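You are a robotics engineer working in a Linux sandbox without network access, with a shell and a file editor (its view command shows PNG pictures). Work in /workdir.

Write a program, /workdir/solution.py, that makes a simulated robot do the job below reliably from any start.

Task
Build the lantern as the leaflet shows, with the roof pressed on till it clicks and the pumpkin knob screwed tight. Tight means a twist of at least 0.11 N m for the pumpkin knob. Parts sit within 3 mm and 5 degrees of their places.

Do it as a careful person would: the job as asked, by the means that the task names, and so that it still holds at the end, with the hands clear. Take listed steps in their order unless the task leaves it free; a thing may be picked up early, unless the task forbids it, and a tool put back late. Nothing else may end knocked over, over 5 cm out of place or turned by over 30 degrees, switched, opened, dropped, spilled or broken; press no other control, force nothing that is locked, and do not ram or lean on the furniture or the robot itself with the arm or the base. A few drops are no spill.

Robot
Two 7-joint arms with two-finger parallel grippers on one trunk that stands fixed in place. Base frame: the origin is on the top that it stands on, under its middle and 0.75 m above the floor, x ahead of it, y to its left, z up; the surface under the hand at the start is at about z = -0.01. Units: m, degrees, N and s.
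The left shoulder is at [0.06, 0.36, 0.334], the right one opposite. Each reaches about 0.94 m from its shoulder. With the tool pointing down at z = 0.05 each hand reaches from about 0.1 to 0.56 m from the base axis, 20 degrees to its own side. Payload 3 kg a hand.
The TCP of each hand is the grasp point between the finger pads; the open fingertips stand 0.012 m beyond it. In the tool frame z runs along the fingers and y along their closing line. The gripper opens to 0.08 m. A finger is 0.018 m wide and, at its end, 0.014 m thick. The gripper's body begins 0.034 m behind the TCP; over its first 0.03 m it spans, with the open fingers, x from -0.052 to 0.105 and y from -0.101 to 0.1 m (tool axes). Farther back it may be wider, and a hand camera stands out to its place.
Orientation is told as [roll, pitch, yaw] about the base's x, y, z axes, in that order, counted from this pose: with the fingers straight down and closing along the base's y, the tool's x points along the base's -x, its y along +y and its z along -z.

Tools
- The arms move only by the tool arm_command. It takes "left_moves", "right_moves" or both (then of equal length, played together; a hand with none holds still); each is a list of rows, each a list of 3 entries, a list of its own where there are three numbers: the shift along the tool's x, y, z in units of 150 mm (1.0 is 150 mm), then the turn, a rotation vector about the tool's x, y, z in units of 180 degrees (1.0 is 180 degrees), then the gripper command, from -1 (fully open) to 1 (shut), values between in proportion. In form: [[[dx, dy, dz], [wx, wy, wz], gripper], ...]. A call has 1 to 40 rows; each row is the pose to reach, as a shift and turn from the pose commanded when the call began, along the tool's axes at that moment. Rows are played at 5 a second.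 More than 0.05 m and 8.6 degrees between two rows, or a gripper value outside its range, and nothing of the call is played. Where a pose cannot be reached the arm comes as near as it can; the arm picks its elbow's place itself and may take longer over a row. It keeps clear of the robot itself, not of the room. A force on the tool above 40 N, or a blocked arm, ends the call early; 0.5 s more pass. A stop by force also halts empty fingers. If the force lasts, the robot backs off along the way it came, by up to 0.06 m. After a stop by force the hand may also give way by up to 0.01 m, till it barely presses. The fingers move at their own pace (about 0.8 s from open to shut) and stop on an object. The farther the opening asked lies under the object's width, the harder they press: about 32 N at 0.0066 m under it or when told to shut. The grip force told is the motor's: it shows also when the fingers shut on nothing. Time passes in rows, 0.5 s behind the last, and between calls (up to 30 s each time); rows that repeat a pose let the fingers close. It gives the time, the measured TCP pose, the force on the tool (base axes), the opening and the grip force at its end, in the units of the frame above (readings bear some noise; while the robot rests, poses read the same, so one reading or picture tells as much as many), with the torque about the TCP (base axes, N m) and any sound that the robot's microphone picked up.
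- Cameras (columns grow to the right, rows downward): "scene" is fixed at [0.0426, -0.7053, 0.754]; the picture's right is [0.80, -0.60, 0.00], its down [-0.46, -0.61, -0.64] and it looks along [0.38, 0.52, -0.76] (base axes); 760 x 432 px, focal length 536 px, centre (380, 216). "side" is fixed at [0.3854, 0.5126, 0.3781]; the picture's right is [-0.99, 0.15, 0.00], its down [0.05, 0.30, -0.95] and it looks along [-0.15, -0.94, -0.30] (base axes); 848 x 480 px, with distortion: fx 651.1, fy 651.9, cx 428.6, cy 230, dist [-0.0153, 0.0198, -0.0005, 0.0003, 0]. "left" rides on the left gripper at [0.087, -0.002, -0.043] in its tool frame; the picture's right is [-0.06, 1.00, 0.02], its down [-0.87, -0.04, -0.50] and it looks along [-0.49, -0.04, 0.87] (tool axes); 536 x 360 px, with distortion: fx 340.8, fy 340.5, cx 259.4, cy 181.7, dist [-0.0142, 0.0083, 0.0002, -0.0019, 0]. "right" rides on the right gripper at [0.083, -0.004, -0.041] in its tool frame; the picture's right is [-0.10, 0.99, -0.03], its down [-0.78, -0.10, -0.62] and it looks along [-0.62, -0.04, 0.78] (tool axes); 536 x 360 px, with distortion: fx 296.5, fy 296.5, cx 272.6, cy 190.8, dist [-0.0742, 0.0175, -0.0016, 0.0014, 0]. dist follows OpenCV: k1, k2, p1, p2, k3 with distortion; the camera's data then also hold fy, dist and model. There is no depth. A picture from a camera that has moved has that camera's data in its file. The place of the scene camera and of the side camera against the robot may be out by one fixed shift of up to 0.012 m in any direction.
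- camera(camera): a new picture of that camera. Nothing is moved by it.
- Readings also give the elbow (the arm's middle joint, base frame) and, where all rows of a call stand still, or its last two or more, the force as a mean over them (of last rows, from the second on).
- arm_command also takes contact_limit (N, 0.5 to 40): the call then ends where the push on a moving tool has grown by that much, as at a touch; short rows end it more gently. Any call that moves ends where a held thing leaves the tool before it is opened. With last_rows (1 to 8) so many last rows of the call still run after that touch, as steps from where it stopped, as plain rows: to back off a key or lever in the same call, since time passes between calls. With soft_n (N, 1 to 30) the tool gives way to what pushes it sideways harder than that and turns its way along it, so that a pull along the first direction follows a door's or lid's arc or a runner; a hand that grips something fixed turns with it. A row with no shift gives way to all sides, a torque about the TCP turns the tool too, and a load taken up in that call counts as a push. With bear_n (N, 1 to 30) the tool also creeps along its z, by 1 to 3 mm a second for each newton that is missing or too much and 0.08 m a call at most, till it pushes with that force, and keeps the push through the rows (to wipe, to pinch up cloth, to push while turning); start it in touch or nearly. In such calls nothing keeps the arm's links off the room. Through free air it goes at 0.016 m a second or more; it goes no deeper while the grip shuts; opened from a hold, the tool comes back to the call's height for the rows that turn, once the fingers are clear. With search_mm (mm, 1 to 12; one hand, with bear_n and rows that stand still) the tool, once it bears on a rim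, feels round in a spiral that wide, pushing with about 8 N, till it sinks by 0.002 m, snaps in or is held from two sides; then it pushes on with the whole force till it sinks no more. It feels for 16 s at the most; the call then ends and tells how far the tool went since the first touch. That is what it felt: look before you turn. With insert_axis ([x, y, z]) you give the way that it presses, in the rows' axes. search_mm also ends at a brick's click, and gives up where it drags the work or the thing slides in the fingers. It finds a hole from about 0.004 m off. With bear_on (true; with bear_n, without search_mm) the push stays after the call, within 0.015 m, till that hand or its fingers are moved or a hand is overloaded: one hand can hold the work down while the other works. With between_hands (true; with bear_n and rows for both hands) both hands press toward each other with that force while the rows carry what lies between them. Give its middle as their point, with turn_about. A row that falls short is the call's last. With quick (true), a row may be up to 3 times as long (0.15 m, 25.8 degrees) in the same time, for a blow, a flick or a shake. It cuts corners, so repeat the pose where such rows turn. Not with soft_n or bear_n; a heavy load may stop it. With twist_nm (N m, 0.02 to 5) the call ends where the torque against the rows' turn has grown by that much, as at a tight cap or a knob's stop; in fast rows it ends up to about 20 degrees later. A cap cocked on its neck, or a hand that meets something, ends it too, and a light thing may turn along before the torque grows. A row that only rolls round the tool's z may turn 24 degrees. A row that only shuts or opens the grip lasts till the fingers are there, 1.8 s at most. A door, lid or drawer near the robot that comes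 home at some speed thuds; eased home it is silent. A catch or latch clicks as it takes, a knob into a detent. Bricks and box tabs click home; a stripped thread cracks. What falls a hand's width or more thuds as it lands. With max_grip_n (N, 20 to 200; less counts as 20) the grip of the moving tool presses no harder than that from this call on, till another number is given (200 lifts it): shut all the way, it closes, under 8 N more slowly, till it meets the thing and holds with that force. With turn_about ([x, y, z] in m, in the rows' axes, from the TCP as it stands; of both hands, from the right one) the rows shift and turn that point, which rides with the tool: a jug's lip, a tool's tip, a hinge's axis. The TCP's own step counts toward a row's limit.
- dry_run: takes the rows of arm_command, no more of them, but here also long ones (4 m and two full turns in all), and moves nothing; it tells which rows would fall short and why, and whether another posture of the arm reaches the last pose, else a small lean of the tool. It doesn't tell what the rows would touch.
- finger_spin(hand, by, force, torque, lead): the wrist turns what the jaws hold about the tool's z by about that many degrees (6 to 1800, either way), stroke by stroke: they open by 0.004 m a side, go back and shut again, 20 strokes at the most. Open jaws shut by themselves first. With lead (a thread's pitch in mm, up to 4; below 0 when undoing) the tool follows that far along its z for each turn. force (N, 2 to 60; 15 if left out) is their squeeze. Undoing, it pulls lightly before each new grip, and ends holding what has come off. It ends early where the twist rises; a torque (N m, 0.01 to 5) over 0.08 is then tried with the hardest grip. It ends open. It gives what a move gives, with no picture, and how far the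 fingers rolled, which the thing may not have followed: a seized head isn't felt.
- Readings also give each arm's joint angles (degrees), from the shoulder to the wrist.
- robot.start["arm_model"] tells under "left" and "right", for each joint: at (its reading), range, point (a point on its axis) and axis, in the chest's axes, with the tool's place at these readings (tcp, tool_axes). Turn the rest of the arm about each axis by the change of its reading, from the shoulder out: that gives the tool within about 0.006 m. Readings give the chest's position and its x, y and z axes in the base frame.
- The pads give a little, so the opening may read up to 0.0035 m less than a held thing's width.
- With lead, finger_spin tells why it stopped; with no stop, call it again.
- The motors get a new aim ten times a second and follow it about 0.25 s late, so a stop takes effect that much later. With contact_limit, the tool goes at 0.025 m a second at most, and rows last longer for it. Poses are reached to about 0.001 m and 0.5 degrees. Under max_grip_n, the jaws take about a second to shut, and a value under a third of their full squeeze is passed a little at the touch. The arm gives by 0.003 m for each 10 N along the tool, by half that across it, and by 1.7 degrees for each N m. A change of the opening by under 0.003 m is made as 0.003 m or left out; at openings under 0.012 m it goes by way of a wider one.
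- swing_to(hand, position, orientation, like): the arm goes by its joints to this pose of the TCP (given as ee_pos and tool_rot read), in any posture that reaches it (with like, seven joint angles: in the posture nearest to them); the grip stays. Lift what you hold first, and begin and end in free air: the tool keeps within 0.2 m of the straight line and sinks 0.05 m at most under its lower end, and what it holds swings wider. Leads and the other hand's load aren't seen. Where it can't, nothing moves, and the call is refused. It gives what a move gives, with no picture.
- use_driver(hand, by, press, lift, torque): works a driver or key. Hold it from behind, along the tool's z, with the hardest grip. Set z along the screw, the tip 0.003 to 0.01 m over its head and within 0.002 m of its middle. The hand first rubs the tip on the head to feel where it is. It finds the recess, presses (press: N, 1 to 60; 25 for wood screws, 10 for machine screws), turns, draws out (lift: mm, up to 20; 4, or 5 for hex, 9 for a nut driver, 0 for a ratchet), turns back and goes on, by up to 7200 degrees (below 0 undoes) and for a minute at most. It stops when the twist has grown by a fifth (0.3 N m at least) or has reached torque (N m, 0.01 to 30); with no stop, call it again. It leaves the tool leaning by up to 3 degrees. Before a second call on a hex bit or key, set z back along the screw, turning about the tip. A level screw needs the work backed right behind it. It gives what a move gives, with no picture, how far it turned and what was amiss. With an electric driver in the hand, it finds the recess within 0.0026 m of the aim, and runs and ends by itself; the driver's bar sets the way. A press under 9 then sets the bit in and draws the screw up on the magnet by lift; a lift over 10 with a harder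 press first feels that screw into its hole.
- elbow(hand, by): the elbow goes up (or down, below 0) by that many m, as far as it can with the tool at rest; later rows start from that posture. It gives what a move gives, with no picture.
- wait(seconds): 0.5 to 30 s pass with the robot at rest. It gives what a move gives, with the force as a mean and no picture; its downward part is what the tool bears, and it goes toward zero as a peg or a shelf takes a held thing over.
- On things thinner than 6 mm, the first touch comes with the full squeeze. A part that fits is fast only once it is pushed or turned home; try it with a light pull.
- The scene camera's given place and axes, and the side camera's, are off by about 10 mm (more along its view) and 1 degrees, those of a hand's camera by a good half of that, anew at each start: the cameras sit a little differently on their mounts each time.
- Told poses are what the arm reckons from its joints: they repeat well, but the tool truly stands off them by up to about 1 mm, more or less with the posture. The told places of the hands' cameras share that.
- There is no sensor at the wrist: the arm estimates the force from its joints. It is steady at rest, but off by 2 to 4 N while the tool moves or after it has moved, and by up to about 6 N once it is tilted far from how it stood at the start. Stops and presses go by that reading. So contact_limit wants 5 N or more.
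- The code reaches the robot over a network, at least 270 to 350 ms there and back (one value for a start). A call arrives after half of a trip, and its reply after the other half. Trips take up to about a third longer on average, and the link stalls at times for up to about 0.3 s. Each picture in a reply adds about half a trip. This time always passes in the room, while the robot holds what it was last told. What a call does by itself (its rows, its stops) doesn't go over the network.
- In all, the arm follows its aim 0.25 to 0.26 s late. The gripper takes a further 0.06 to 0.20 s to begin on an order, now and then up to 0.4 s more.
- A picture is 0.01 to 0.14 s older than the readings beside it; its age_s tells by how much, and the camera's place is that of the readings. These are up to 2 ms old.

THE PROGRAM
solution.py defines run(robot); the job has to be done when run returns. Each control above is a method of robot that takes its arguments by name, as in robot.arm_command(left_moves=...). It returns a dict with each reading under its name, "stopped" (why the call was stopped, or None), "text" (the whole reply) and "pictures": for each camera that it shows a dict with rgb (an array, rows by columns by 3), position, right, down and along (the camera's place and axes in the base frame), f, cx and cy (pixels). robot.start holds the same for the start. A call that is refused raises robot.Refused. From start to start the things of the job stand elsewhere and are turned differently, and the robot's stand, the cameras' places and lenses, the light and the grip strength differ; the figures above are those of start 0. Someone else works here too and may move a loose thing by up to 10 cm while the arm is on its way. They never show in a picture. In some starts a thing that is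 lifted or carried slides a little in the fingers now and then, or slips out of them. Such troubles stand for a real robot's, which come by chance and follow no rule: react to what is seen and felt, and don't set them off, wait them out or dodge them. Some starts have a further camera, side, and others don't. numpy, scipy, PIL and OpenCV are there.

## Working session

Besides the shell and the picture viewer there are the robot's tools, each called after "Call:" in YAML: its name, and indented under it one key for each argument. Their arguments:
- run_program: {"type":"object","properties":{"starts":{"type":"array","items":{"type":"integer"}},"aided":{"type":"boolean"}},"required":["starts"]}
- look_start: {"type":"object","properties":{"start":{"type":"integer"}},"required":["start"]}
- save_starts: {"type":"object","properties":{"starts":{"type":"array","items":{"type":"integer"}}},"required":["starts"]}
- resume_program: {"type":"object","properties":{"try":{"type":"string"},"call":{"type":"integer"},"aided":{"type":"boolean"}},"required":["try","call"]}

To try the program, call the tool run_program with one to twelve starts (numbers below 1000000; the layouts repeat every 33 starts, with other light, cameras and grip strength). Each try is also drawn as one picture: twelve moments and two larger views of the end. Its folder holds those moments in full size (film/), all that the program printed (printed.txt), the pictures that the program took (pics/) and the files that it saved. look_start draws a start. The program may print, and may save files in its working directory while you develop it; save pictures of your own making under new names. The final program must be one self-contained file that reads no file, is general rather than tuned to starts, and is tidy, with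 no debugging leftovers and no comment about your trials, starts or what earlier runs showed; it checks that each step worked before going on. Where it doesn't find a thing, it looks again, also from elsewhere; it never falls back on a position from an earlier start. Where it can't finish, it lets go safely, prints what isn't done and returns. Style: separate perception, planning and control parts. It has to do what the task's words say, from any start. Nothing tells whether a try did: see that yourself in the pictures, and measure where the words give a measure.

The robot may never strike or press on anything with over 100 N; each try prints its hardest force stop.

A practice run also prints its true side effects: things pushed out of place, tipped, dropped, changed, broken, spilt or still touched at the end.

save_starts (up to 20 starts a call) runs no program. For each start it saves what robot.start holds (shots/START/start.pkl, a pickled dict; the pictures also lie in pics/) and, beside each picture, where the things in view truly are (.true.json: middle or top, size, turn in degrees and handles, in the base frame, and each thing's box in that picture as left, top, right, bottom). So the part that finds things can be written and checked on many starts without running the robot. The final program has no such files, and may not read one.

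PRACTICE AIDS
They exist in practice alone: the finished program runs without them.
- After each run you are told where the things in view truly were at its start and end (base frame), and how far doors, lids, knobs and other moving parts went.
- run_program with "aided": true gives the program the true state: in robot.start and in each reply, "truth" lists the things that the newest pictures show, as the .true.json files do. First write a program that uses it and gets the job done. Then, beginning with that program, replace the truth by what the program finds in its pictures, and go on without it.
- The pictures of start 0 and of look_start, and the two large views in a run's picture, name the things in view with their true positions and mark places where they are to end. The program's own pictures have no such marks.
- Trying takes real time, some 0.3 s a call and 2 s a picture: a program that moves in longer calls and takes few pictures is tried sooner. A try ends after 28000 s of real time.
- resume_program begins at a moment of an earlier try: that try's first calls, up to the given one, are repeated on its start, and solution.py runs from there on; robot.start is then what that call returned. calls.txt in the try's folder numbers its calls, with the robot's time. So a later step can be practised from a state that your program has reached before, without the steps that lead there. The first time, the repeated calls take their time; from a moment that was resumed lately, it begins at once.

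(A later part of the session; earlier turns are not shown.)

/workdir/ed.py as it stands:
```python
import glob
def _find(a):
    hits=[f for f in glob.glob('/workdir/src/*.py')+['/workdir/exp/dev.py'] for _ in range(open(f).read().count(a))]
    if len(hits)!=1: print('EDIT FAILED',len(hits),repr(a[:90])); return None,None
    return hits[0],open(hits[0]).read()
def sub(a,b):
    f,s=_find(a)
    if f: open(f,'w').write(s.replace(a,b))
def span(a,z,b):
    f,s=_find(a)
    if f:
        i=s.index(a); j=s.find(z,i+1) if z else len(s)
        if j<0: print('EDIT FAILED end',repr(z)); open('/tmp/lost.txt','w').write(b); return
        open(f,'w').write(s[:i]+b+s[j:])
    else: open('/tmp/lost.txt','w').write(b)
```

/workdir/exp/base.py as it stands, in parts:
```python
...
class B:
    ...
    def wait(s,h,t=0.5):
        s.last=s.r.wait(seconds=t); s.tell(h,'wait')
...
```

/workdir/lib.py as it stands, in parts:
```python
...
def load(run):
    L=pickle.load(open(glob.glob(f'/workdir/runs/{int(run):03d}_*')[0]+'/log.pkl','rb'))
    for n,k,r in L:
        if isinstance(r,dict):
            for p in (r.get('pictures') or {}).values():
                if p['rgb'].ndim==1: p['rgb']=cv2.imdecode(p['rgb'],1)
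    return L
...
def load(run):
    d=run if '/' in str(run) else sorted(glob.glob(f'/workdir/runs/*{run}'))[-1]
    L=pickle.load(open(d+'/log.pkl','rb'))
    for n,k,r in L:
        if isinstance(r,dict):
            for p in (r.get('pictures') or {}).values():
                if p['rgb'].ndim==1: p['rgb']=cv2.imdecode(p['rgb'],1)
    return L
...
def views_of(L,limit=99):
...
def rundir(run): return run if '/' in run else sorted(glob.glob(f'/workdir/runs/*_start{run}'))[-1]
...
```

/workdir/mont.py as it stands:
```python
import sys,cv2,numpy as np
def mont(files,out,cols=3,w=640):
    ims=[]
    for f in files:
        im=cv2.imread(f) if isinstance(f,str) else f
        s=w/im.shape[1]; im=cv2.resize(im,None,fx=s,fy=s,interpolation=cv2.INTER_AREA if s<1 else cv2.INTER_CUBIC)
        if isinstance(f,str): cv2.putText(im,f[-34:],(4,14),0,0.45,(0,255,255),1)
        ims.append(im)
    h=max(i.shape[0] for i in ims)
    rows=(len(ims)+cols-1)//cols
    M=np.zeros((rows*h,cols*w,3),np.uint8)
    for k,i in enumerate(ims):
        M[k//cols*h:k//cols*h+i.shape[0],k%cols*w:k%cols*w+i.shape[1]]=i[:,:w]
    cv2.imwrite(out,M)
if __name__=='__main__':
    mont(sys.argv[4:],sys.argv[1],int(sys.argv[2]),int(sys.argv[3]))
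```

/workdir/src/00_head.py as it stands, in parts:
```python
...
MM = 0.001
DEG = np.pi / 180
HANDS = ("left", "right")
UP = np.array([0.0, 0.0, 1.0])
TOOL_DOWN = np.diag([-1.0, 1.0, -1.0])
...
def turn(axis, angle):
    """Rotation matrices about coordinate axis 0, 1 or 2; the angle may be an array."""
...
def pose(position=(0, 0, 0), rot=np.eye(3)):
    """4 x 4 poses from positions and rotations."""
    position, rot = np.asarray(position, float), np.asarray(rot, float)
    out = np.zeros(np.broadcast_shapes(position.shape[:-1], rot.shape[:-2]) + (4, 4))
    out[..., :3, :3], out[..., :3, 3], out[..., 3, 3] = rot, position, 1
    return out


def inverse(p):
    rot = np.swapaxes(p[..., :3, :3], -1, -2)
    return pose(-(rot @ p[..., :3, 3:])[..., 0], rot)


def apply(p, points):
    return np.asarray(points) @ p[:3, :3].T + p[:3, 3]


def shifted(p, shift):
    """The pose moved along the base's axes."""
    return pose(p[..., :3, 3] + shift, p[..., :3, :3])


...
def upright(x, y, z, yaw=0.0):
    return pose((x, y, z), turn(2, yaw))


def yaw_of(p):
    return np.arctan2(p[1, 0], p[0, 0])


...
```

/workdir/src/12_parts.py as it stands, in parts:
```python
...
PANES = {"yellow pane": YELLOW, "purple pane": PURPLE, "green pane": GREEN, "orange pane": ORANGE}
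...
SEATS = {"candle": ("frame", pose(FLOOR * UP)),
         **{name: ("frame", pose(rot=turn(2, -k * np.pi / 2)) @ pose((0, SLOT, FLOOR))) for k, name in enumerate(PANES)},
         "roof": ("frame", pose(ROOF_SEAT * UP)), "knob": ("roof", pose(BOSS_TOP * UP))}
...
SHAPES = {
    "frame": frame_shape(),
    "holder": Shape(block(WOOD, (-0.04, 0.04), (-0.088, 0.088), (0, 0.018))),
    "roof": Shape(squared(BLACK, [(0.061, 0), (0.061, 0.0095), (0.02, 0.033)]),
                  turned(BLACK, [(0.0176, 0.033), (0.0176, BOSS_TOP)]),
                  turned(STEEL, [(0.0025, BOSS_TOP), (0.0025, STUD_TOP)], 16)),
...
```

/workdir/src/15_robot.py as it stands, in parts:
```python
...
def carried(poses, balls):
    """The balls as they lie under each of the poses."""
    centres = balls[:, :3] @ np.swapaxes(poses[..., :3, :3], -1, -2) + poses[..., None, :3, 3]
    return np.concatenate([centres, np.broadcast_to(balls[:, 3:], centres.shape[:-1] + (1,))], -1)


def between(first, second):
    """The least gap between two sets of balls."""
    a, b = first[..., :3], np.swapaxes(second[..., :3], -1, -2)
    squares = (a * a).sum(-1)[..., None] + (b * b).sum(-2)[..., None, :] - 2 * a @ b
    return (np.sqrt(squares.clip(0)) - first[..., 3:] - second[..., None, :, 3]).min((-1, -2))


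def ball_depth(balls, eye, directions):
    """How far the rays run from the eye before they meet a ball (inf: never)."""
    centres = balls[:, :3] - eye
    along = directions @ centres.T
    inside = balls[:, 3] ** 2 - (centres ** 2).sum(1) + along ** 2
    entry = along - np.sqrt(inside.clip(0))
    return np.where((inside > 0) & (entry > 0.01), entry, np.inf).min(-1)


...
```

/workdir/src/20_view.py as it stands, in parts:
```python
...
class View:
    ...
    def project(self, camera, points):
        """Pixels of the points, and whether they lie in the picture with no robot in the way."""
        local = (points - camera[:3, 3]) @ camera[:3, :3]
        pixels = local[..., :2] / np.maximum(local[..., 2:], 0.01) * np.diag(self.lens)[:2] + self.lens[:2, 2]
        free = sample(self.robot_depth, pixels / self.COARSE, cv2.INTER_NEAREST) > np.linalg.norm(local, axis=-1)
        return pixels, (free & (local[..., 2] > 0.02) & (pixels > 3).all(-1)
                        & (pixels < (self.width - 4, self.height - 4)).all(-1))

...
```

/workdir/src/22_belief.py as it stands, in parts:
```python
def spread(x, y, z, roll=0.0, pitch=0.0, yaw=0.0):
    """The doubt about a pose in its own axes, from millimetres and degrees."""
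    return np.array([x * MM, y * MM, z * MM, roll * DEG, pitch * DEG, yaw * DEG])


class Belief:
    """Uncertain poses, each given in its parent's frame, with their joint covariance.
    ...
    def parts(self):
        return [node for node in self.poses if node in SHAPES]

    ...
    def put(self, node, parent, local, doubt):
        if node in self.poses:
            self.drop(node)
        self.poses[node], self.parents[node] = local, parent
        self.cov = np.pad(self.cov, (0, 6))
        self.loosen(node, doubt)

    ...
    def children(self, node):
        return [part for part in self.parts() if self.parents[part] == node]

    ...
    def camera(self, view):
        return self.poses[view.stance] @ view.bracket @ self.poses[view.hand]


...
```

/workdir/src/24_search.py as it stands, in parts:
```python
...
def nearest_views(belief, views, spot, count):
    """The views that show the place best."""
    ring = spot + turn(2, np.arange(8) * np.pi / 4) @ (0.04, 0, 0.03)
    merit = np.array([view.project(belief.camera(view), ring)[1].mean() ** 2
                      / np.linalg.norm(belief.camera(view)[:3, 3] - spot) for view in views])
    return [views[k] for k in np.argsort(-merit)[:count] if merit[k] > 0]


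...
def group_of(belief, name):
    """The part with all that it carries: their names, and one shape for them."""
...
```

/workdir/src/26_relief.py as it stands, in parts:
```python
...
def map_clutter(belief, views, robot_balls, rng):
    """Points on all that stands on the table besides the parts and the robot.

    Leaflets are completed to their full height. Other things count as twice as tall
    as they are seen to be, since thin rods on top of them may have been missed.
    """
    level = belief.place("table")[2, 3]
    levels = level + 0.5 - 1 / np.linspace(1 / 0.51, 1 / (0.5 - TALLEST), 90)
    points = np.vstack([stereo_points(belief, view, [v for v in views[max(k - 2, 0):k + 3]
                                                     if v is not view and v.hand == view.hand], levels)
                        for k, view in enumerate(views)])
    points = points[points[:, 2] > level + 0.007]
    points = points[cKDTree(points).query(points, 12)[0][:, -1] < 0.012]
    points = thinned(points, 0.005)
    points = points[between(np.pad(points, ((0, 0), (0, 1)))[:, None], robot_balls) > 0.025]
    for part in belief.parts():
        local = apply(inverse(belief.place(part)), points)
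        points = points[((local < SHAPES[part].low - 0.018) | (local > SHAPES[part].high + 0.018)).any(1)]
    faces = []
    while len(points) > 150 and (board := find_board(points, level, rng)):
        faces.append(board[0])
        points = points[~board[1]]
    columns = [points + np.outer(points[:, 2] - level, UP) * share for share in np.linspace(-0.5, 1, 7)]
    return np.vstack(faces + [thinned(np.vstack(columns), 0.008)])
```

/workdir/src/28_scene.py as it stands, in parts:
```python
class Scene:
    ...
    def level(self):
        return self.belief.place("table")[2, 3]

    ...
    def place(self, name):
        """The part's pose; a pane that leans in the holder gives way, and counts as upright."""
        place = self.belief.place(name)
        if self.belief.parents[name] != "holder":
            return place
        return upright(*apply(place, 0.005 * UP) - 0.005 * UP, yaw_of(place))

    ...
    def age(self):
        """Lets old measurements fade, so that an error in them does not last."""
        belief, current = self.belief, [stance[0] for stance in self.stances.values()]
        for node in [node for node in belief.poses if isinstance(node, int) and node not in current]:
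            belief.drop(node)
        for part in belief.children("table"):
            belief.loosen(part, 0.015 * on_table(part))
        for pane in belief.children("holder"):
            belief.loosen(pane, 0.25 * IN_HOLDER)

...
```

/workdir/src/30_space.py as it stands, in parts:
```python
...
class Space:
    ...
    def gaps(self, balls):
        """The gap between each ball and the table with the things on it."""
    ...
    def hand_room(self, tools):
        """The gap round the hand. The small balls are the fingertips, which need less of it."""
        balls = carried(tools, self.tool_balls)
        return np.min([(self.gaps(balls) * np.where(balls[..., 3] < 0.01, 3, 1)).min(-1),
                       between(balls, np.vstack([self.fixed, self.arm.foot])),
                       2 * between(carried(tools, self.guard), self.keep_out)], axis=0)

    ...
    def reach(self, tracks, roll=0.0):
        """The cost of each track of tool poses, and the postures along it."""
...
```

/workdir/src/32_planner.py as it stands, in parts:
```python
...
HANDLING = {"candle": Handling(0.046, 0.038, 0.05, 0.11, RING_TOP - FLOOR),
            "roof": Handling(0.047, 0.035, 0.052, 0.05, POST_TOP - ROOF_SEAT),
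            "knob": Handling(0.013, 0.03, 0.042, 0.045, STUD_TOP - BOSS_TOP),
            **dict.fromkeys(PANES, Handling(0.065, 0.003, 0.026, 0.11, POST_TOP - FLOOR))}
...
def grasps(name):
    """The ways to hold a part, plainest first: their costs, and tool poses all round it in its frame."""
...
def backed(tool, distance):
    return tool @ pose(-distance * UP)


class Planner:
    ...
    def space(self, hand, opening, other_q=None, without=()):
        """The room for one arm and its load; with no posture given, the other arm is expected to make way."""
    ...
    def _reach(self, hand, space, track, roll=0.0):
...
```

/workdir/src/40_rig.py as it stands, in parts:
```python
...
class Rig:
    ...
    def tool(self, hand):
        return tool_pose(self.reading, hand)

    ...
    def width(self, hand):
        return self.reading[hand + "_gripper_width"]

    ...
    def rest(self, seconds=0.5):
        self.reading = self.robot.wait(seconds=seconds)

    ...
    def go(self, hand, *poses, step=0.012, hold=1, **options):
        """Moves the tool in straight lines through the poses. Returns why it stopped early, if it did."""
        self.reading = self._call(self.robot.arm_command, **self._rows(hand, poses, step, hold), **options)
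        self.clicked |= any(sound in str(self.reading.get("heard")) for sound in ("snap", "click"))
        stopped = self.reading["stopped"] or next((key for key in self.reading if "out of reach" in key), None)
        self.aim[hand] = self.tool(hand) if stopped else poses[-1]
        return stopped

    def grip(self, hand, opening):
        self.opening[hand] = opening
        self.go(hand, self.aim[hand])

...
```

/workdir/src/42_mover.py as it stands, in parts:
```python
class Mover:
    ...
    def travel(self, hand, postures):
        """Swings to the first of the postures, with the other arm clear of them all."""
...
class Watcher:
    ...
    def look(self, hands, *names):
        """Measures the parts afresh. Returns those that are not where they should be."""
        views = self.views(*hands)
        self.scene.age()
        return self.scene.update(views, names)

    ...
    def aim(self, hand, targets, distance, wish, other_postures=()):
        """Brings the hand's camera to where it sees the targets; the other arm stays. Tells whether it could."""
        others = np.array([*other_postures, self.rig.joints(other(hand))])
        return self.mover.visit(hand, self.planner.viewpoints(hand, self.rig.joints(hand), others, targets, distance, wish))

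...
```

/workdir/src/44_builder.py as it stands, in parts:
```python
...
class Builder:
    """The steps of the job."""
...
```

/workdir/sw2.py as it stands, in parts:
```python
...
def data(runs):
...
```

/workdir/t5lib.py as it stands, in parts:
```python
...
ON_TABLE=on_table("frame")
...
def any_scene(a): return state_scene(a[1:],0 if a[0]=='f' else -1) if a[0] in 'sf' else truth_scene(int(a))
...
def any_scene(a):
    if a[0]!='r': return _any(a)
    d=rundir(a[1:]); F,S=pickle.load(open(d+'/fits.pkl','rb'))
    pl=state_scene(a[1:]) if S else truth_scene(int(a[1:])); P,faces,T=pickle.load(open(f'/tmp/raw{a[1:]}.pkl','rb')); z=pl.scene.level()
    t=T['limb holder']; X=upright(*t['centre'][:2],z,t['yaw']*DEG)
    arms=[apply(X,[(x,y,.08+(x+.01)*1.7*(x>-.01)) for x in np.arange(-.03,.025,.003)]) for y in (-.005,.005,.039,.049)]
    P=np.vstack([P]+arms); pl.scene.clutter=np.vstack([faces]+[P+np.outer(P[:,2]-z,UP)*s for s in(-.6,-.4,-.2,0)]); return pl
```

```bash
cd /workdir && cat > nr.py <<'E'
from t5lib import *
pl=any_scene(sys.argv[1]); name=sys.argv[2]; src=pl.scene.place(name); print(src[:3,3])
sp=pl.space('left',HANDLING[name].opening,without=[name])
for T in (src@grasps(name)[1][0])[::(1 if name in PANES else 3)]:
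    B=carried(T,sp.tool_balls); g=sp.gaps(B); k=g.argmin(); print(round(yaw_of(T)/DEG),(sp.hand_room(T[None])/MM).round(1),sp.tool_balls[k],(g[k]/MM).round(1),sp.tree.data[sp.tree.query(B[k,:3])[1]])
E
python3 nr.py f24 "yellow pane"
```

```text
[ 0.4018 -0.2949  0.0039]
-81 [-22.5] [ 0.     0.026 -0.078  0.031] -22.5 [ 0.3705 -0.2967  0.1529]
99 [-22.5] [ 0.    -0.026 -0.078  0.031] -22.5 [ 0.3705 -0.2967  0.1529]
```

```bash
cd /workdir && ls /tmp/raw*; cat > t15.py <<'E'
from t5lib import *
pl=any_scene(sys.argv[1]); name=sys.argv[2]; src=pl.scene.place(name); print(src[:3,3]); rng=np.random.default_rng(0)
for k in SEATS:
    if k==name: break
    pl.scene.belief.put(k,*SEATS[k],ON_TABLE)
def tools(P): return pose(src[:3,3])@pose(rot=turn(2,P[:,0]*DEG))@pose(np.c_[P[:,3]*MM,P[:,4]*MM,np.full(len(P),HANDLING[name].height)],turn(0,P[:,2]*DEG)@turn(1,P[:,1]*DEG))@pose(np.outer(P[:,5],MM*UP),TOOL_DOWN)
for label,op,ro,yo,de in (('plain',HANDLING[name].opening,8,0,9),('roll',HANDLING[name].opening,30,0,9),('wide',.08,0,21-4*(name=='candle'),9),('wide+roll',.08,20,21-4*(name=='candle'),9),('deep',HANDLING[name].opening,0,0,15),('stem',.02,40,0,23+12*(name=='candle'))):
    sp=pl.space('left',op,without=[name]); lo=np.array([-180,-60,-ro,-5,-yo,0]); hi=np.array([180,60,ro,5,yo,de])
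    P=rng.uniform(lo,hi,(6000,6))
    for it in range(7):
        r=np.concatenate([sp.hand_room(T) for T in np.array_split(tools(P),10)]); o=np.argsort(-r)[:60]; B=P[o]; P=np.vstack([B,(B.repeat(30,0)+rng.normal(0,1,(1800,6))*(8,6,4,2,5,2)*.75**it).clip(lo,hi)])
    T=tools(B[:20]); print(label,(r[o[0]]/MM).round(1),B[0].round(),[pl.space(h,op,without=[name]).reach(T[:,None])[0].min().round(1) for h in HANDS])
E
(python3 t15.py r16 knob > /tmp/a.txt &  python3 t15.py r10 candle > /tmp/b.txt; wait); cat /tmp/a.txt /tmp/b.txt
```

```text
/tmp/raw0.pkl
/tmp/raw10.pkl
/tmp/raw12.pkl
/tmp/raw16.pkl
/tmp/raw20.pkl
/tmp/raw3.pkl
/tmp/raw4.pkl
/tmp/raw6.pkl
/tmp/raw8.pkl
/tmp/raw9.pkl
[ 0.1384 -0.4739 -0.006 ]
plain -4.0 [164.  -2.   6.  -5.   0.   7.] [np.float64(inf), np.float64(inf)]
roll -4.1 [164.  -3.   6.  -5.   0.   6.] [np.float64(inf), np.float64(inf)]
wide 0.1 [ 97.  15.   0.  -5. -21.   9.] [np.float64(inf), np.float64(inf)]
wide+roll 0.5 [ 95.  17.   6.  -5. -14.   6.] [np.float64(inf), np.float64(inf)]
deep -3.9 [162.  -1.   0.  -5.   0.  14.] [np.float64(inf), np.float64(inf)]
stem 17.3 [139. -10.  28.  -5.   0.  23.] [np.float64(inf), np.float64(2.0)]
[ 0.1254 -0.4524 -0.007 ]
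plain 5.0 [-52.  45.  -8.   5.   0.   9.] [np.float64(inf), np.float64(3.1)]
roll 13.8 [-54.  44. -30.   5.   0.   9.] [np.float64(inf), np.float64(1.1)]
wide 4.5 [151. -28.   0.  -5. -17.   9.] [np.float64(inf), np.float64(3.7)]
wide+roll 17.7 [-45.  51. -20.   2.  17.   9.] [np.float64(inf), np.float64(0.8)]
deep 6.9 [ 79. -41.   0.  -5.   0.  15.] [np.float64(inf), np.float64(inf)]
stem 31.5 [-84.  16. -40.  -5.   0.  35.] [np.float64(inf), np.float64(1.4)]
```

```bash
cd /workdir && cat > t16.py <<'E'
from lib import *
ims=[]
for s,nm in (('16','pumpkin knob'),('10','battery candle'),('20','pumpkin knob')):
    d=rundir(s); L=load(d); rig,sc,V,T=views_of(L,22); c=np.array(T[nm]['centre']); 
    for v in nearest_views(sc.belief,V,c,3):
        p=v.project(sc.belief.camera(v),c[None])[0][0]; im=(v.light**(1/2.2)*150).clip(0,255).astype(np.uint8)[...,::-1]
        ims.append(cv2.resize(cv2.getRectSubPix(np.ascontiguousarray(im),(240,160),tuple(p)),None,fx=2.5,fy=2.5,interpolation=cv2.INTER_CUBIC))
    if s=='16': print([ (t['name'],t['centre'],t['size'],t['yaw'],t['foot_top_z']) for t in T.values() if 'limb' in t['name'] or 'skel' in t['name'] or 'pumpkin' in t['name']])
mont(ims,'v/a.png',3,600)
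E
python3 t16.py
```

```text
[('pumpkin knob', [0.139, -0.474, 0.008], [0.031, 0.031, 0.029], 54.0, [-0.006, 0.023]), ('skeleton arm', [0.192, -0.564, 0.089], [0.056, 0.015, 0.08], -96.0, [0.048, 0.131]), ('skeleton leaflet', [0.319, -0.76, 0.126], [0.42, 0.193, 0.265], -104.0, [-0.006, 0.259]), ('limb holder', [0.147, -0.564, 0.029], [0.09, 0.125, 0.07], -96.0, [-0.006, 0.064]), ('skeleton leg', [0.073, -0.532, 0.038], [0.016, 0.084, 0.079], -96.0, [-0.003, 0.08])]
```

View /workdir/v/a.png

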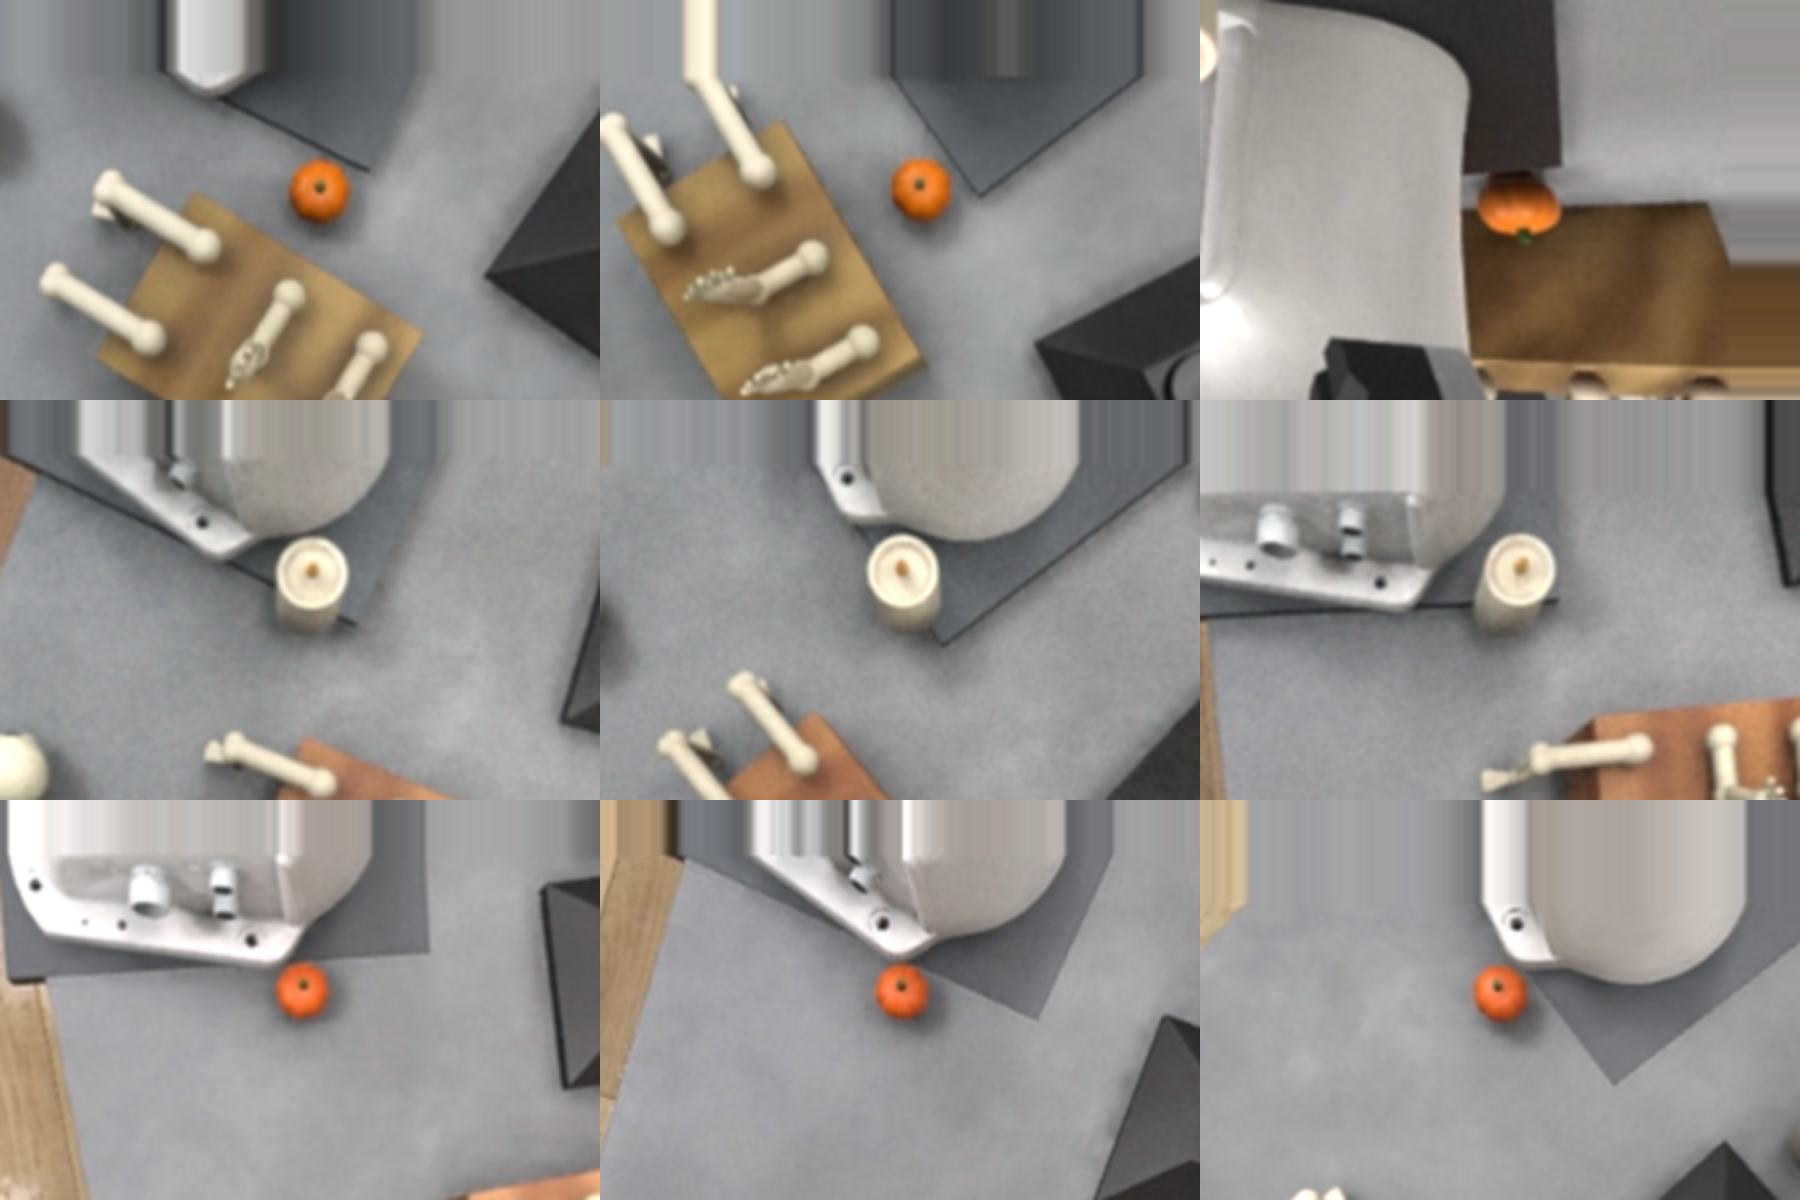

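```bash
cd /workdir && ls exp; cat > e1.py <<'E'
from ed import *
# memory
span('def between(first, second):','def ball_depth','''def between(first, second):
    """The least gap between each set of balls in the first array and the one set in the second."""
    balls, squares = first.reshape(-1, 4), (second[:, :3] ** 2).sum(1)
    gaps = [(np.sqrt(abs((some ** 2).sum(1)[:, None] + squares - 2 * some @ second[:, :3].T)) - second[:, 3]).min(1)
            for some in np.array_split(balls[:, :3], len(balls) * len(second) // 50000 + 1)]
    return (np.concatenate(gaps) - balls[:, 3]).reshape(first.shape[:-1]).min(-1)


''')
sub('''    for part in belief.parts():
        local = apply(inverse(belief.place(part)), points)
        points = points[((local < SHAPES[part].low - 0.018) | (local > SHAPES[part].high + 0.018)).any(1)]
''','''    for part in belief.children("table"):
        local, shape = apply(inverse(belief.place(part)), points), group_of(belief, part)[1]
        points = points[((local < shape.low - 0.018) | (local > shape.high + 0.018)).any(1)]
''')
E
python3 e1.py; grep -n "between(" src/*.py | cut -c1-170; sed -i "s/for label,op,ro,yo,de in (.*/for label,op,ro,yo,de in [('stem',.016,r,0,23+8*(name=='candle')) for r in (0,10,20)]:/" t15.py; (python3 t15.py r16 knob > /tmp/a.txt &  python3 t15.py r10 candle > /tmp/b.txt; wait); cat /tmp/a.txt /tmp/b.txt;  (python3 t15.py s16 knob > /tmp/a.txt &  python3 t15.py s10 candle > /tmp/b.txt; wait); cat /tmp/a.txt /tmp/b.txt; ./sh 28 | awk '/#250 /,/#264 /' | cut -c1-330
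```

```text
base.py
dev.py
e1.py
e2.py
e3.py
fit2.py
k1.py
k4.py
quiet.py
s1.py
s2.py
swingtest.py
src/15_robot.py:12:def between(first, second):
src/26_relief.py:72:    points = points[between(np.pad(points, ((0, 0), (0, 1)))[:, None], robot_balls) > 0.025]
src/30_space.py:48:                       between(balls, np.vstack([self.fixed, self.arm.foot])),
src/30_space.py:49:                       2 * between(carried(tools, self.guard), self.keep_out)], axis=0)
src/30_space.py:55:        return np.min([self.gaps(links).min(-1), between(balls[..., :26, :], self.fixed),
src/30_space.py:56:                       between(forearm, np.vstack([self.arm.foot, self.keep_out])),
src/30_space.py:57:                       between(balls[..., 20:, :], shoulder),
src/32_planner.py:85:    def room_between(self, hand, postures, other_postures):
src/32_planner.py:88:        return np.stack([between(balls, rest).min(-1) for rest in self.arms[other(hand)].balls(other_postures)], -1)
src/32_planner.py:93:        costs = (3 * crowding(self.room_between(other(hand), other_postures, parks), 0.02, 0.15)
src/32_planner.py:102:        costs[live] += crowding(self.room_between(hand, postures[live], self.parks[other(hand)]).max(-1), 0.025, 0.07)
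src/32_planner.py:251:        hidden = (between(rays, bodies) < 0.003) | (space.gaps(rays[:, :, 7:]).min(-1) < 0.007)
src/42_mover.py:58:                clear = self.planner.room_between(hand, postures, rig.joints(neighbour)[None])[0] > 0.06
[ 0.1384 -0.4739 -0.006 ]
[ 0.1254 -0.4524 -0.007 ]
[ 0.1384 -0.4739 -0.006 ]
[ 0.1254 -0.4524 -0.007 ]
  #250 go left 386.1 [0.2556,-0.0891,0.0671] [-0.1,0.1,-81.9] q [ 63  20   3 139  -3  21 -13]  F [0.8,0.3,1.4] 0.19 g 0.0029 32.1 
  #251 go left 389.3 [0.2557,-0.0895,0.1518] [-0.2,0.1,-81.9] q [ 61   8   5 139  -1  33 -15]  F [1.1,0.0,0.1] 0.12 g 0.0029 31.9 
STEP green pane at 251 cpu 36
  #252 swing_to right 391.4 [0.3828,-0.4151,0.3572] [23.8,8.6,6.1] q [-37 -30  14 142  23  88 -35] dq 1 F [-1.4,0.0,2.4] -0.07 g 0.0799 0.0 
  #253 swing_to right 393.4 [0.4912,-0.3598,0.5395] [0.0,-5.1,0.0] q [  0 -25   0 115   0  85   0] dq 0 F [0.5,-1.1,-0.2] -0.13 g 0.0799 0.0 
  #254 swing_to left 395.0 [0.2615,-0.1228,0.1604] [0.9,0.1,-93.5] q [ 60  11   7 133  -4  36 -23] dq 26 F [3.0,0.4,-0.4] 0.11 g 0.0 22.8 {'stopped': 'stopped (left hand): the held thing left the tool; the commanded pose is now the measured one','stopped (left hand)': 'the held thing left the tool; the commanded pose is now the 
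Setback: a swing fell short: stopped (left hand): the held thing left the tool; the commanded pose is now the measured one
STEP green pane at 254 cpu 36
  #255 swing_to left 396.6 [0.1933,-0.1592,0.1498] [-9.0,5.3,-119.4] q [ 71  18   4 122   2  50 -46] dq 0 F [2.3,0.9,0.2] 0.13 g 0.0 22.6 
  #256 swing_to left 398.3 [0.3956,-0.2714,0.3091] [16.0,-10.4,-124.4] q [ 60  21   2  99   1  41 -62] dq 1 F [2.0,-1.5,-0.4] 0.13 g 0.0 22.5 
  #257 swing_to left 400.4 [0.3779,-0.2966,0.1845] [-0.1,0.0,-172.6] q [  62   41    2   80   -2   59 -107] dq 2 F [0.4,-0.7,0.5] 0.1 g 0.0 22.8 
  #258 swing_to right 404.2 [0.4339,-0.5407,0.3014] [14.4,-12.4,62.7] q [-24 -12  -6 135  10  73 -99] dq 3 F [1.5,1.2,2.8] 0.0 g 0.0799 0.1 
  #259 swing_to right 406.1 [0.4016,-0.498,0.2409] [1.7,-25.6,95.3] q [ -24  -14   -6  147   20   65 -137] dq 2 F [0.8,1.1,4.1] -0.03 g 0.0799 0.1 
  #261 camera scene cpu 37
  #262 camera left cpu 37
SLIP green pane [ 105. -195.  118.]
  truth [{'name': 'green pane','centre': [0.197,-0.155,-0.004],'size': [0.089,0.003,0.077],'yaw': -76.0,'tilt': 90,'foot_top_z': [-0.005,-0.002]}]
Setback: the green pane slipped out of the fingers
STEP green pane at 262 cpu 37
  PLAN green pane [('left',1.2,[-66,20,0,-139,0,159,16]),None]
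  #263 go left 412.4 [0.3778,-0.2964,0.1845] [0.0,0.0,-172.4] q [  62   41    3   80   -2   59 -107]  F [0.2,-0.6,0.6] 0.11 g 0.026 0.0 
  #264 swing_to left 415.6 [0.2552,-0.0898,0.1518] [0.1,-0.2,-81.7] q [ 68   8  -2 140   0  33 -15] dq 2 F [1.4,1.0,1.4] 0.06 g 0.026 0.1 Traceback (most recent call last):
  File "/workdir/t15.py", line 12, in <module>
    T=tools(B[:20]); print(label,(r[o[0]]/MM).round(1),B[0].round(),[pl.space(h,op,without=[name]).reach(T[:,None])[0].min().round(1) for h in HANDS])
                                                                     ~~~~~~~~~~~~~~~~~~~~~~~~~~~~~~~~~~~^^^^^^^^^^^
  File "/workdir/src/30_space.py", line 82, in reach
    found, costs[found], best[found] = self._trace(tracks, index[tried], q[tried], roll)
                                       ~~~~~~~~~~~^^^^^^^^^^^^^^^^^^^^^^^^^^^^^^^^^^^^^^
  File "/workdir/src/30_space.py", line 90, in _trace
    here = self.awkwardness(q, roll) + crowding(self.arm_room(q), 0.012, self.PLENTY)
                                                ~~~~~~~~~~~~~^^^
  File "/workdir/src/30_space.py", line 57, in arm_room
    between(balls[..., 20:, :], shoulder),
    ~~~~~~~^^^^^^^^^^^^^^^^^^^^^^^^^^^^^^
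  File "/workdir/src/15_robot.py", line 15, in between
    gaps = [(np.sqrt(abs((some ** 2).sum(1)[:, None] + squares - 2 * some @ second[:, :3].T)) - second[:, 3]).min(1)
                         ~~~~~~~~~~~~~~~~~~~~~~~~~~~~~~~~~~~~~~^~~~~~~~~~~~~~~~~~~~~~~~~~~~
ValueError: operands could not be broadcast together with shapes (0,4) (4,0,0) 
Traceback (most recent call last):
  File "/workdir/t15.py", line 12, in <module>
    T=tools(B[:20]); print(label,(r[o[0]]/MM).round(1),B[0].round(),[pl.space(h,op,without=[name]).reach(T[:,None])[0].min().round(1) for h in HANDS])
                                                                     ~~~~~~~~~~~~~~~~~~~~~~~~~~~~~~~~~~~^^^^^^^^^^^
  File "/workdir/src/30_space.py", line 82, in reach
    found, costs[found], best[found] = self._trace(tracks, index[tried], q[tried], roll)
                                       ~~~~~~~~~~~^^^^^^^^^^^^^^^^^^^^^^^^^^^^^^^^^^^^^^
  File "/workdir/src/30_space.py", line 90, in _trace
    here = self.awkwardness(q, roll) + crowding(self.arm_room(q), 0.012, self.PLENTY)
                                                ~~~~~~~~~~~~~^^^
  File "/workdir/src/30_space.py", line 57, in arm_room
    between(balls[..., 20:, :], shoulder),
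    ~~~~~~~^^^^^^^^^^^^^^^^^^^^^^^^^^^^^^
  File "/workdir/src/15_robot.py", line 15, in between
    gaps = [(np.sqrt(abs((some ** 2).sum(1)[:, None] + squares - 2 * some @ second[:, :3].T)) - second[:, 3]).min(1)
                         ~~~~~~~~~~~~~~~~~~~~~~~~~~~~~~~~~~~~~~^~~~~~~~~~~~~~~~~~~~~~~~~~~~
ValueError: operands could not be broadcast together with shapes (0,4) (4,0,0) 
Traceback (most recent call last):
  File "/workdir/t15.py", line 12, in <module>
    T=tools(B[:20]); print(label,(r[o[0]]/MM).round(1),B[0].round(),[pl.space(h,op,without=[name]).reach(T[:,None])[0].min().round(1) for h in HANDS])
                                                                     ~~~~~~~~~~~~~~~~~~~~~~~~~~~~~~~~~~~^^^^^^^^^^^
  File "/workdir/src/30_space.py", line 82, in reach
    found, costs[found], best[found] = self._trace(tracks, index[tried], q[tried], roll)
                                       ~~~~~~~~~~~^^^^^^^^^^^^^^^^^^^^^^^^^^^^^^^^^^^^^^
  File "/workdir/src/30_space.py", line 90, in _trace
    here = self.awkwardness(q, roll) + crowding(self.arm_room(q), 0.012, self.PLENTY)
                                                ~~~~~~~~~~~~~^^^
  File "/workdir/src/30_space.py", line 57, in arm_room
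    between(balls[..., 20:, :], shoulder),
    ~~~~~~~^^^^^^^^^^^^^^^^^^^^^^^^^^^^^^
  File "/workdir/src/15_robot.py", line 15, in between
    gaps = [(np.sqrt(abs((some ** 2).sum(1)[:, None] + squares - 2 * some @ second[:, :3].T)) - second[:, 3]).min(1)
                         ~~~~~~~~~~~~~~~~~~~~~~~~~~~~~~~~~~~~~~^~~~~~~~~~~~~~~~~~~~~~~~~~~~
ValueError: operands could not be broadcast together with shapes (0,4) (4,0,0) 
Traceback (most recent call last):
  File "/workdir/t15.py", line 12, in <module>
    T=tools(B[:20]); print(label,(r[o[0]]/MM).round(1),B[0].round(),[pl.space(h,op,without=[name]).reach(T[:,None])[0].min().round(1) for h in HANDS])
                                                                     ~~~~~~~~~~~~~~~~~~~~~~~~~~~~~~~~~~~^^^^^^^^^^^
  File "/workdir/src/30_space.py", line 82, in reach
    found, costs[found], best[found] = self._trace(tracks, index[tried], q[tried], roll)
                                       ~~~~~~~~~~~^^^^^^^^^^^^^^^^^^^^^^^^^^^^^^^^^^^^^^
  File "/workdir/src/30_space.py", line 90, in _trace
    here = self.awkwardness(q, roll) + crowding(self.arm_room(q), 0.012, self.PLENTY)
                                                ~~~~~~~~~~~~~^^^
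  File "/workdir/src/30_space.py", line 57, in arm_room
    between(balls[..., 20:, :], shoulder),
    ~~~~~~~^^^^^^^^^^^^^^^^^^^^^^^^^^^^^^
  File "/workdir/src/15_robot.py", line 15, in between
    gaps = [(np.sqrt(abs((some ** 2).sum(1)[:, None] + squares - 2 * some @ second[:, :3].T)) - second[:, 3]).min(1)
                         ~~~~~~~~~~~~~~~~~~~~~~~~~~~~~~~~~~~~~~^~~~~~~~~~~~~~~~~~~~~~~~~~~~
ValueError: operands could not be broadcast together with shapes (0,4) (4,0,0) 
```

```bash
cd /workdir && cat > e1.py <<'E'
from ed import *
span('def between(first, second):','def ball_depth','''def between(first, second):
    """The least gap between two sets of balls."""
    least, a = np.inf, first[..., :3]
    for some in np.array_split(second, second.shape[-2] // 16 + 1, axis=-2):
        b = np.swapaxes(some[..., :3], -1, -2)
        squares = (a * a).sum(-1)[..., None] + (b * b).sum(-2)[..., None, :] - 2 * a @ b
        least = np.minimum(least, (np.sqrt(abs(squares)) - first[..., 3:] - some[..., None, :, 3]).min((-1, -2)))
    return least


''')
E
python3 e1.py; (python3 t15.py r16 knob > /tmp/a.txt 2>&1 &  python3 t15.py r10 candle > /tmp/b.txt 2>&1; wait); tail -qn4 /tmp/a.txt /tmp/b.txt;  (python3 t15.py s16 knob > /tmp/a.txt 2>&1 &  python3 t15.py s10 candle > /tmp/b.txt 2>&1; wait); tail -qn4 /tmp/a.txt /tmp/b.txt
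```

```text
[ 0.1384 -0.4739 -0.006 ]
stem 3.4 [17. 60.  0.  5.  0. 23.] [np.float64(inf), np.float64(2.1)]
stem 3.5 [17. 59.  3.  5.  0. 23.] [np.float64(inf), np.float64(2.0)]
stem 12.0 [142.  -8.  20.  -5.   0.  23.] [np.float64(inf), np.float64(2.5)]
[ 0.1254 -0.4524 -0.007 ]
stem 22.1 [ 74. -31.   0.  -5.   0.  31.] [np.float64(inf), np.float64(3.5)]
stem 25.2 [ 73. -36.  -9.  -5.   0.  31.] [np.float64(inf), np.float64(4.0)]
stem 26.4 [170. -40.  14.  -5.   0.  31.] [np.float64(inf), np.float64(inf)]
[ 0.1384 -0.4739 -0.006 ]
stem 3.6 [17. 59.  0.  5.  0. 23.] [np.float64(inf), np.float64(2.0)]
stem 4.5 [16. 58.  6.  5.  0. 23.] [np.float64(inf), np.float64(1.9)]
stem 5.3 [ 17.  56. -16.   5.   0.  23.] [np.float64(inf), np.float64(2.0)]
[ 0.1254 -0.4524 -0.007 ]
stem 6.1 [ 80. -19.   0.  -5.   0.  31.] [np.float64(inf), np.float64(inf)]
stem 5.9 [ 80. -19.   0.  -5.   0.  31.] [np.float64(inf), np.float64(inf)]
stem 12.3 [177. -41.  20.  -5.   0.  31.] [np.float64(1.5), np.float64(inf)]
```

```bash
cd /workdir && cat > exp/res.py <<'E'

def resumed(robot,d,call):
    L=pickle.load(open(f'/workdir/runs/{d}/log.pkl','rb')); F,S=pickle.load(open(f'/workdir/runs/{d}/fits.pkl','rb'))
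    robot.start={**L[0][2],**{k:v for k,v in robot.wait(seconds=.5).items() if k.endswith('_width')}}; SPY.log[0]=('start',{},robot.start); B=Builder(robot); B.rig.rest(); B.rig.aim={h:B.rig.tool(h) for h in HANDS}
    st=[s for s in S if s[0]<=call][-1][2]; sc=B.scene; sc.belief=Belief(st['poses'],st['parents'],st['cov']); sc.stances,sc.clutter,sc.homes=st['stances'],st['clutter'],st['homes']; sc.serial=itertools.count(10000); B.done=st['done']
    return B
def T(name):
    t=[t for t in SPY.camera(camera='scene').get('truth',[])+SPY.camera(camera='left').get('truth',[]) if t['name']==name]; print('TRUTH',t[:1]); return t[0] if t else None
E
cat > exp/x1.py <<'E'

def _run(robot):
    B=resumed(robot,'027_start28',262); rig,sc,pl,mv,w=B.rig,B.scene,B.planner,B.mover,B.watcher; n='green pane'; h='left'
    def lay():
        t=T(n); P=upright(*t['centre'][:2],.0015,t['yaw']*DEG)@pose(rot=turn(0,np.pi/2))@pose((0,0,-.0385)); sc.belief.put(n,'table',P,spread(3,.1,3,0,3,0))
    def goto(h,tools,op,without):
        c,q=pl._reach(h,pl.space(h,op,without=without),[backed(tools,.08),backed(tools,.01)]); k=c.argmin(); print('cost',c[k]); rig.grip(h,op); mv.travel(h,q[k]); return k
    yaws=pose(rot=turn(2,np.arange(12)*30*DEG))@pose(rot=TOOL_DOWN)
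    for name,z in (('candle',.0565),('knob',.0245)):
        tools=pose(sc.place(name)[:3,3]+(z+.012)*UP)@yaws; k=goto(h,tools,.024,[name]); w.look([h],name); t=pose(sc.place(name)[:3,3]+(z+.012)*UP)@yaws[k]
        rig.go(h,backed(t,.01),t,step=.004,contact_limit=8); rig.grip(h,0); print('WIDTH',name,rig.width(h)); SPY.camera(camera=h); rig.grip(h,.024); rig.go(h,backed(t,.08))
    lay(); c=apply(sc.place(n),(0,0,.0385)); spot=apply(sc.place(n),(.02,0,.0385)); spot[2]=sc.level()+.015
    tools=pose(spot)@yaws; k=goto(h,tools,0,[n]); t=tools[k]; w.look([h],n)
    rig.go(h,backed(t,.004),hold=3)
    for d in (2,1,0,-1,-2): rig.go(h,backed(t,d*MM),hold=3)
    rig.go(h,shifted(rig.aim[h],(-.03,0,0)),step=.003,hold=2); rig.go(h,backed(rig.aim[h],.08)); lay()
    holds=pose((.022,.0015,.0385),turn(0,-np.pi/2))@yaws[[0,6]]@pose((0,0,-.0095)); k=goto(h,sc.place(n)@holds,.08,[n])
    w.look([h],n); rig.go(h,backed(sc.place(n)@holds[k],.03)); w.look([h],n); rig.go(h,backed(sc.place(n)@holds[k],.008),step=.004,hold=3); w.look([h],n); t=sc.place(n)@holds[k]
    for d in (3,1,0,-1): rig.go(h,backed(t,d*MM),hold=3)
    rig.go(h,t,hold=3); rig.opening[h]=0; rig.go(h,t,hold=6,max_grip_n=20); SPY.camera(camera=h); rig.go(h,backed(t,.08),step=.006); T(n)
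    rig.go(h,rig.aim[h],hold=3,max_grip_n=200); rig.go(h,backed(t,.2)@pose(rot=turn(1,40*DEG))); T(n)
E
./mk exp/dev.py exp/res.py exp/x1.py
```

```text
(no output)
```

Call:
resume_program:
  try: "027_start28"
  call: 262
  aided: true

```text
start 28: the program ran to its end; ended at 469 s after 32 calls; force stops 0; side effects: none; picture: runs/028_start28/film.png
truly, at the start (base frame, m): lantern frame middle [0.356, -0.251, 0.041], turned -173.0 degrees; battery candle middle [0.202, -0.297, 0.03], turned 94.0 degrees; orange pane middle [0.351, -0.092, 0.039], turned -82.0 degrees; green pane middle [0.256, -0.105, 0.039], turned -82.0 degrees; purple pane middle [0.392, -0.086, 0.039], turned -82.0 degrees; yellow pane middle [0.301, -0.099, 0.039], turned -82.0 degrees; lantern roof middle [0.351, -0.474, 0.026], turned 119.0 degrees; pumpkin knob middle [0.172, -0.418, 0.009], turned -67.0 degrees; lantern leaflet middle [0.606, -0.144, 0.127], turned -77.0 degrees; skeleton arm middle [0.318, -0.63, 0.09], turned -84.0 degrees; skeleton arm middle [0.274, -0.635, 0.09], turned -84.0 degrees; skeleton leaflet middle [0.537, -0.748, 0.127], turned -101.0 degrees; limb holder middle [0.274, -0.639, 0.03], turned -84.0 degrees; skeleton leg middle [0.195, -0.624, 0.039], turned -84.0 degrees; thumb knob middle [0.378, 0.028, 0.014], turned 85.0 degrees; skeleton leg middle [0.201, -0.671, 0.039], turned -84.0 degrees
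truly, at the end (base frame, m): lantern frame middle [0.356, -0.251, 0.041], turned -173.0 degrees; battery candle middle [0.356, -0.252, 0.044], turned 41.0 degrees; orange pane middle [0.351, -0.092, 0.039], turned -82.0 degrees; green pane middle [0.197, -0.155, -0.004], turned -76.0 degrees; purple pane middle [0.404, -0.245, 0.047], turned -83.0 degrees; yellow pane middle [0.349, -0.204, 0.047], turned -173.0 degrees; lantern roof middle [0.351, -0.474, 0.026], turned 119.0 degrees; pumpkin knob middle [0.172, -0.418, 0.009], turned -67.0 degrees
```

```bash
cd /workdir && ./sh 28 | grep -v -E "camera|swing_to" | sed 's/q \[[^]]*\]//' | cut -c1-170
```

```text
cost 0.08712672151437394
  #3 go left 413.6 [0.3778,-0.2964,0.1847] [0.0,0.0,-172.4]   F [0.1,-0.6,0.6] 0.11 g 0.0239 0.1 
  update frame=366/377~6 roof=81/88~1 *candle=56/65~3 yellow=44/82~38 purple=61/61~0 green=0/16~5
  #9 go left 428.5 [0.3561,-0.2516,0.0783] [-0.2,0.0,-120.1]   F [-0.5,1.2,1.1] 0.13 g 0.0239 0.0 
  #10 go left 430.1 [0.3561,-0.2516,0.0784] [-0.2,0.0,-120.1]   F [-0.3,1.4,1.3] 0.13 g 0.0066 32.1 
WIDTH candle 0.0066
  #12 go left 432.0 [0.3561,-0.2516,0.0783] [-0.2,0.0,-120.1]   F [-0.4,1.4,1.2] 0.14 g 0.0237 0.1 
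  #13 go left 434.4 [0.3562,-0.2519,0.1586] [-0.2,0.0,-120.1]   F [0.2,0.4,-0.5] 0.13 g 0.0237 0.1 
cost inf
  #14 go left 435.7 [0.3562,-0.2518,0.1584] [-0.2,0.0,-120.1]   F [0.2,0.3,-0.5] 0.13 g 0.0237 0.0 
CRASH Traceback (most recent call last):
  File "solution.py",line 2065,in run
    try: _run(SPY)
         ~~~~^^^^^
  File "solution.py",line 2090,in _run
    tools=pose(sc.place(name)[:3,3]+(z+.012)*UP)@yaws; k=goto(h,tools,.024,[name]); w.look([h],name); t=pose(sc.place(name)[:3,3]+(z+.012)*UP)@yaws[k]
                                                         ~~~~^^^^^^^^^^^^^^^^^^^^^
  File "solution.py",line 2087,in goto
    c,q=pl._reach(h,pl.space(h,op,without=without),[backed(tools,.08),backed(tools,.01)]); k=c.argmin(); print('cost',c[k]); rig.grip(h,op); mv.travel(h,q[k]); return k
                                                                                                                                             ~~~~~~~~~^^^^^^^^
  File "solution.py",line 1630,in travel
    raise Setback(f"the {hand} arm finds no way")
<run_path>.Setback: the left arm finds no way
```

```bash
cd /workdir && sed -i "s/for name,z in (('candle',.0565),('knob',.0245)):/for name,z,h in (('knob',.0245,'right'),):/; s/    lay(); c=apply/    h='left'; lay(); c=apply/" exp/x1.py && ./mk exp/dev.py exp/res.py exp/x1.py
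```

```text
(no output)
```

Call:
resume_program:
  try: "027_start28"
  call: 262
  aided: true

```text
start 28: the program ran to its end; ended at 451 s after 22 calls; force stops 0; side effects: none; picture: runs/029_start28/film.png
truly, at the start (base frame, m): lantern frame middle [0.356, -0.251, 0.041], turned -173.0 degrees; battery candle middle [0.202, -0.297, 0.03], turned 94.0 degrees; orange pane middle [0.351, -0.092, 0.039], turned -82.0 degrees; green pane middle [0.256, -0.105, 0.039], turned -82.0 degrees; purple pane middle [0.392, -0.086, 0.039], turned -82.0 degrees; yellow pane middle [0.301, -0.099, 0.039], turned -82.0 degrees; lantern roof middle [0.351, -0.474, 0.026], turned 119.0 degrees; pumpkin knob middle [0.172, -0.418, 0.009], turned -67.0 degrees; lantern leaflet middle [0.606, -0.144, 0.127], turned -77.0 degrees; skeleton arm middle [0.318, -0.63, 0.09], turned -84.0 degrees; skeleton arm middle [0.274, -0.635, 0.09], turned -84.0 degrees; skeleton leaflet middle [0.537, -0.748, 0.127], turned -101.0 degrees; limb holder middle [0.274, -0.639, 0.03], turned -84.0 degrees; skeleton leg middle [0.195, -0.624, 0.039], turned -84.0 degrees; thumb knob middle [0.378, 0.028, 0.014], turned 85.0 degrees; skeleton leg middle [0.201, -0.671, 0.039], turned -84.0 degrees
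truly, at the end (base frame, m): lantern frame middle [0.356, -0.251, 0.041], turned -173.0 degrees; battery candle middle [0.356, -0.252, 0.044], turned 41.0 degrees; orange pane middle [0.351, -0.092, 0.039], turned -82.0 degrees; green pane middle [0.197, -0.155, -0.004], turned -76.0 degrees; purple pane middle [0.404, -0.245, 0.047], turned -83.0 degrees; yellow pane middle [0.349, -0.204, 0.047], turned -173.0 degrees; lantern roof middle [0.351, -0.474, 0.026], turned 119.0 degrees; pumpkin knob middle [0.172, -0.418, 0.009], turned -67.0 degrees
```

```bash
cd /workdir && ./sh 28 | grep -v -E "camera|swing_to|\^\^" | sed 's/q \[[^]]*\]//' | cut -c1-170
```

```text
cost inf
  #3 go right 413.8 [0.4015,-0.4978,0.2409] [1.8,-25.6,95.2]   F [0.7,1.0,4.1] -0.03 g 0.0239 0.0 
CRASH Traceback (most recent call last):
  File "solution.py",line 2065,in run
    try: _run(SPY)
  File "solution.py",line 2090,in _run
    tools=pose(sc.place(name)[:3,3]+(z+.012)*UP)@yaws; k=goto(h,tools,.024,[name]); w.look([h],name); t=pose(sc.place(name)[:3,3]+(z+.012)*UP)@yaws[k]
  File "solution.py",line 2087,in goto
    c,q=pl._reach(h,pl.space(h,op,without=without),[backed(tools,.08),backed(tools,.01)]); k=c.argmin(); print('cost',c[k]); rig.grip(h,op); mv.travel(h,q[k]); return k
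  File "solution.py",line 1630,in travel
    raise Setback(f"the {hand} arm finds no way")
<run_path>.Setback: the right arm finds no way
```

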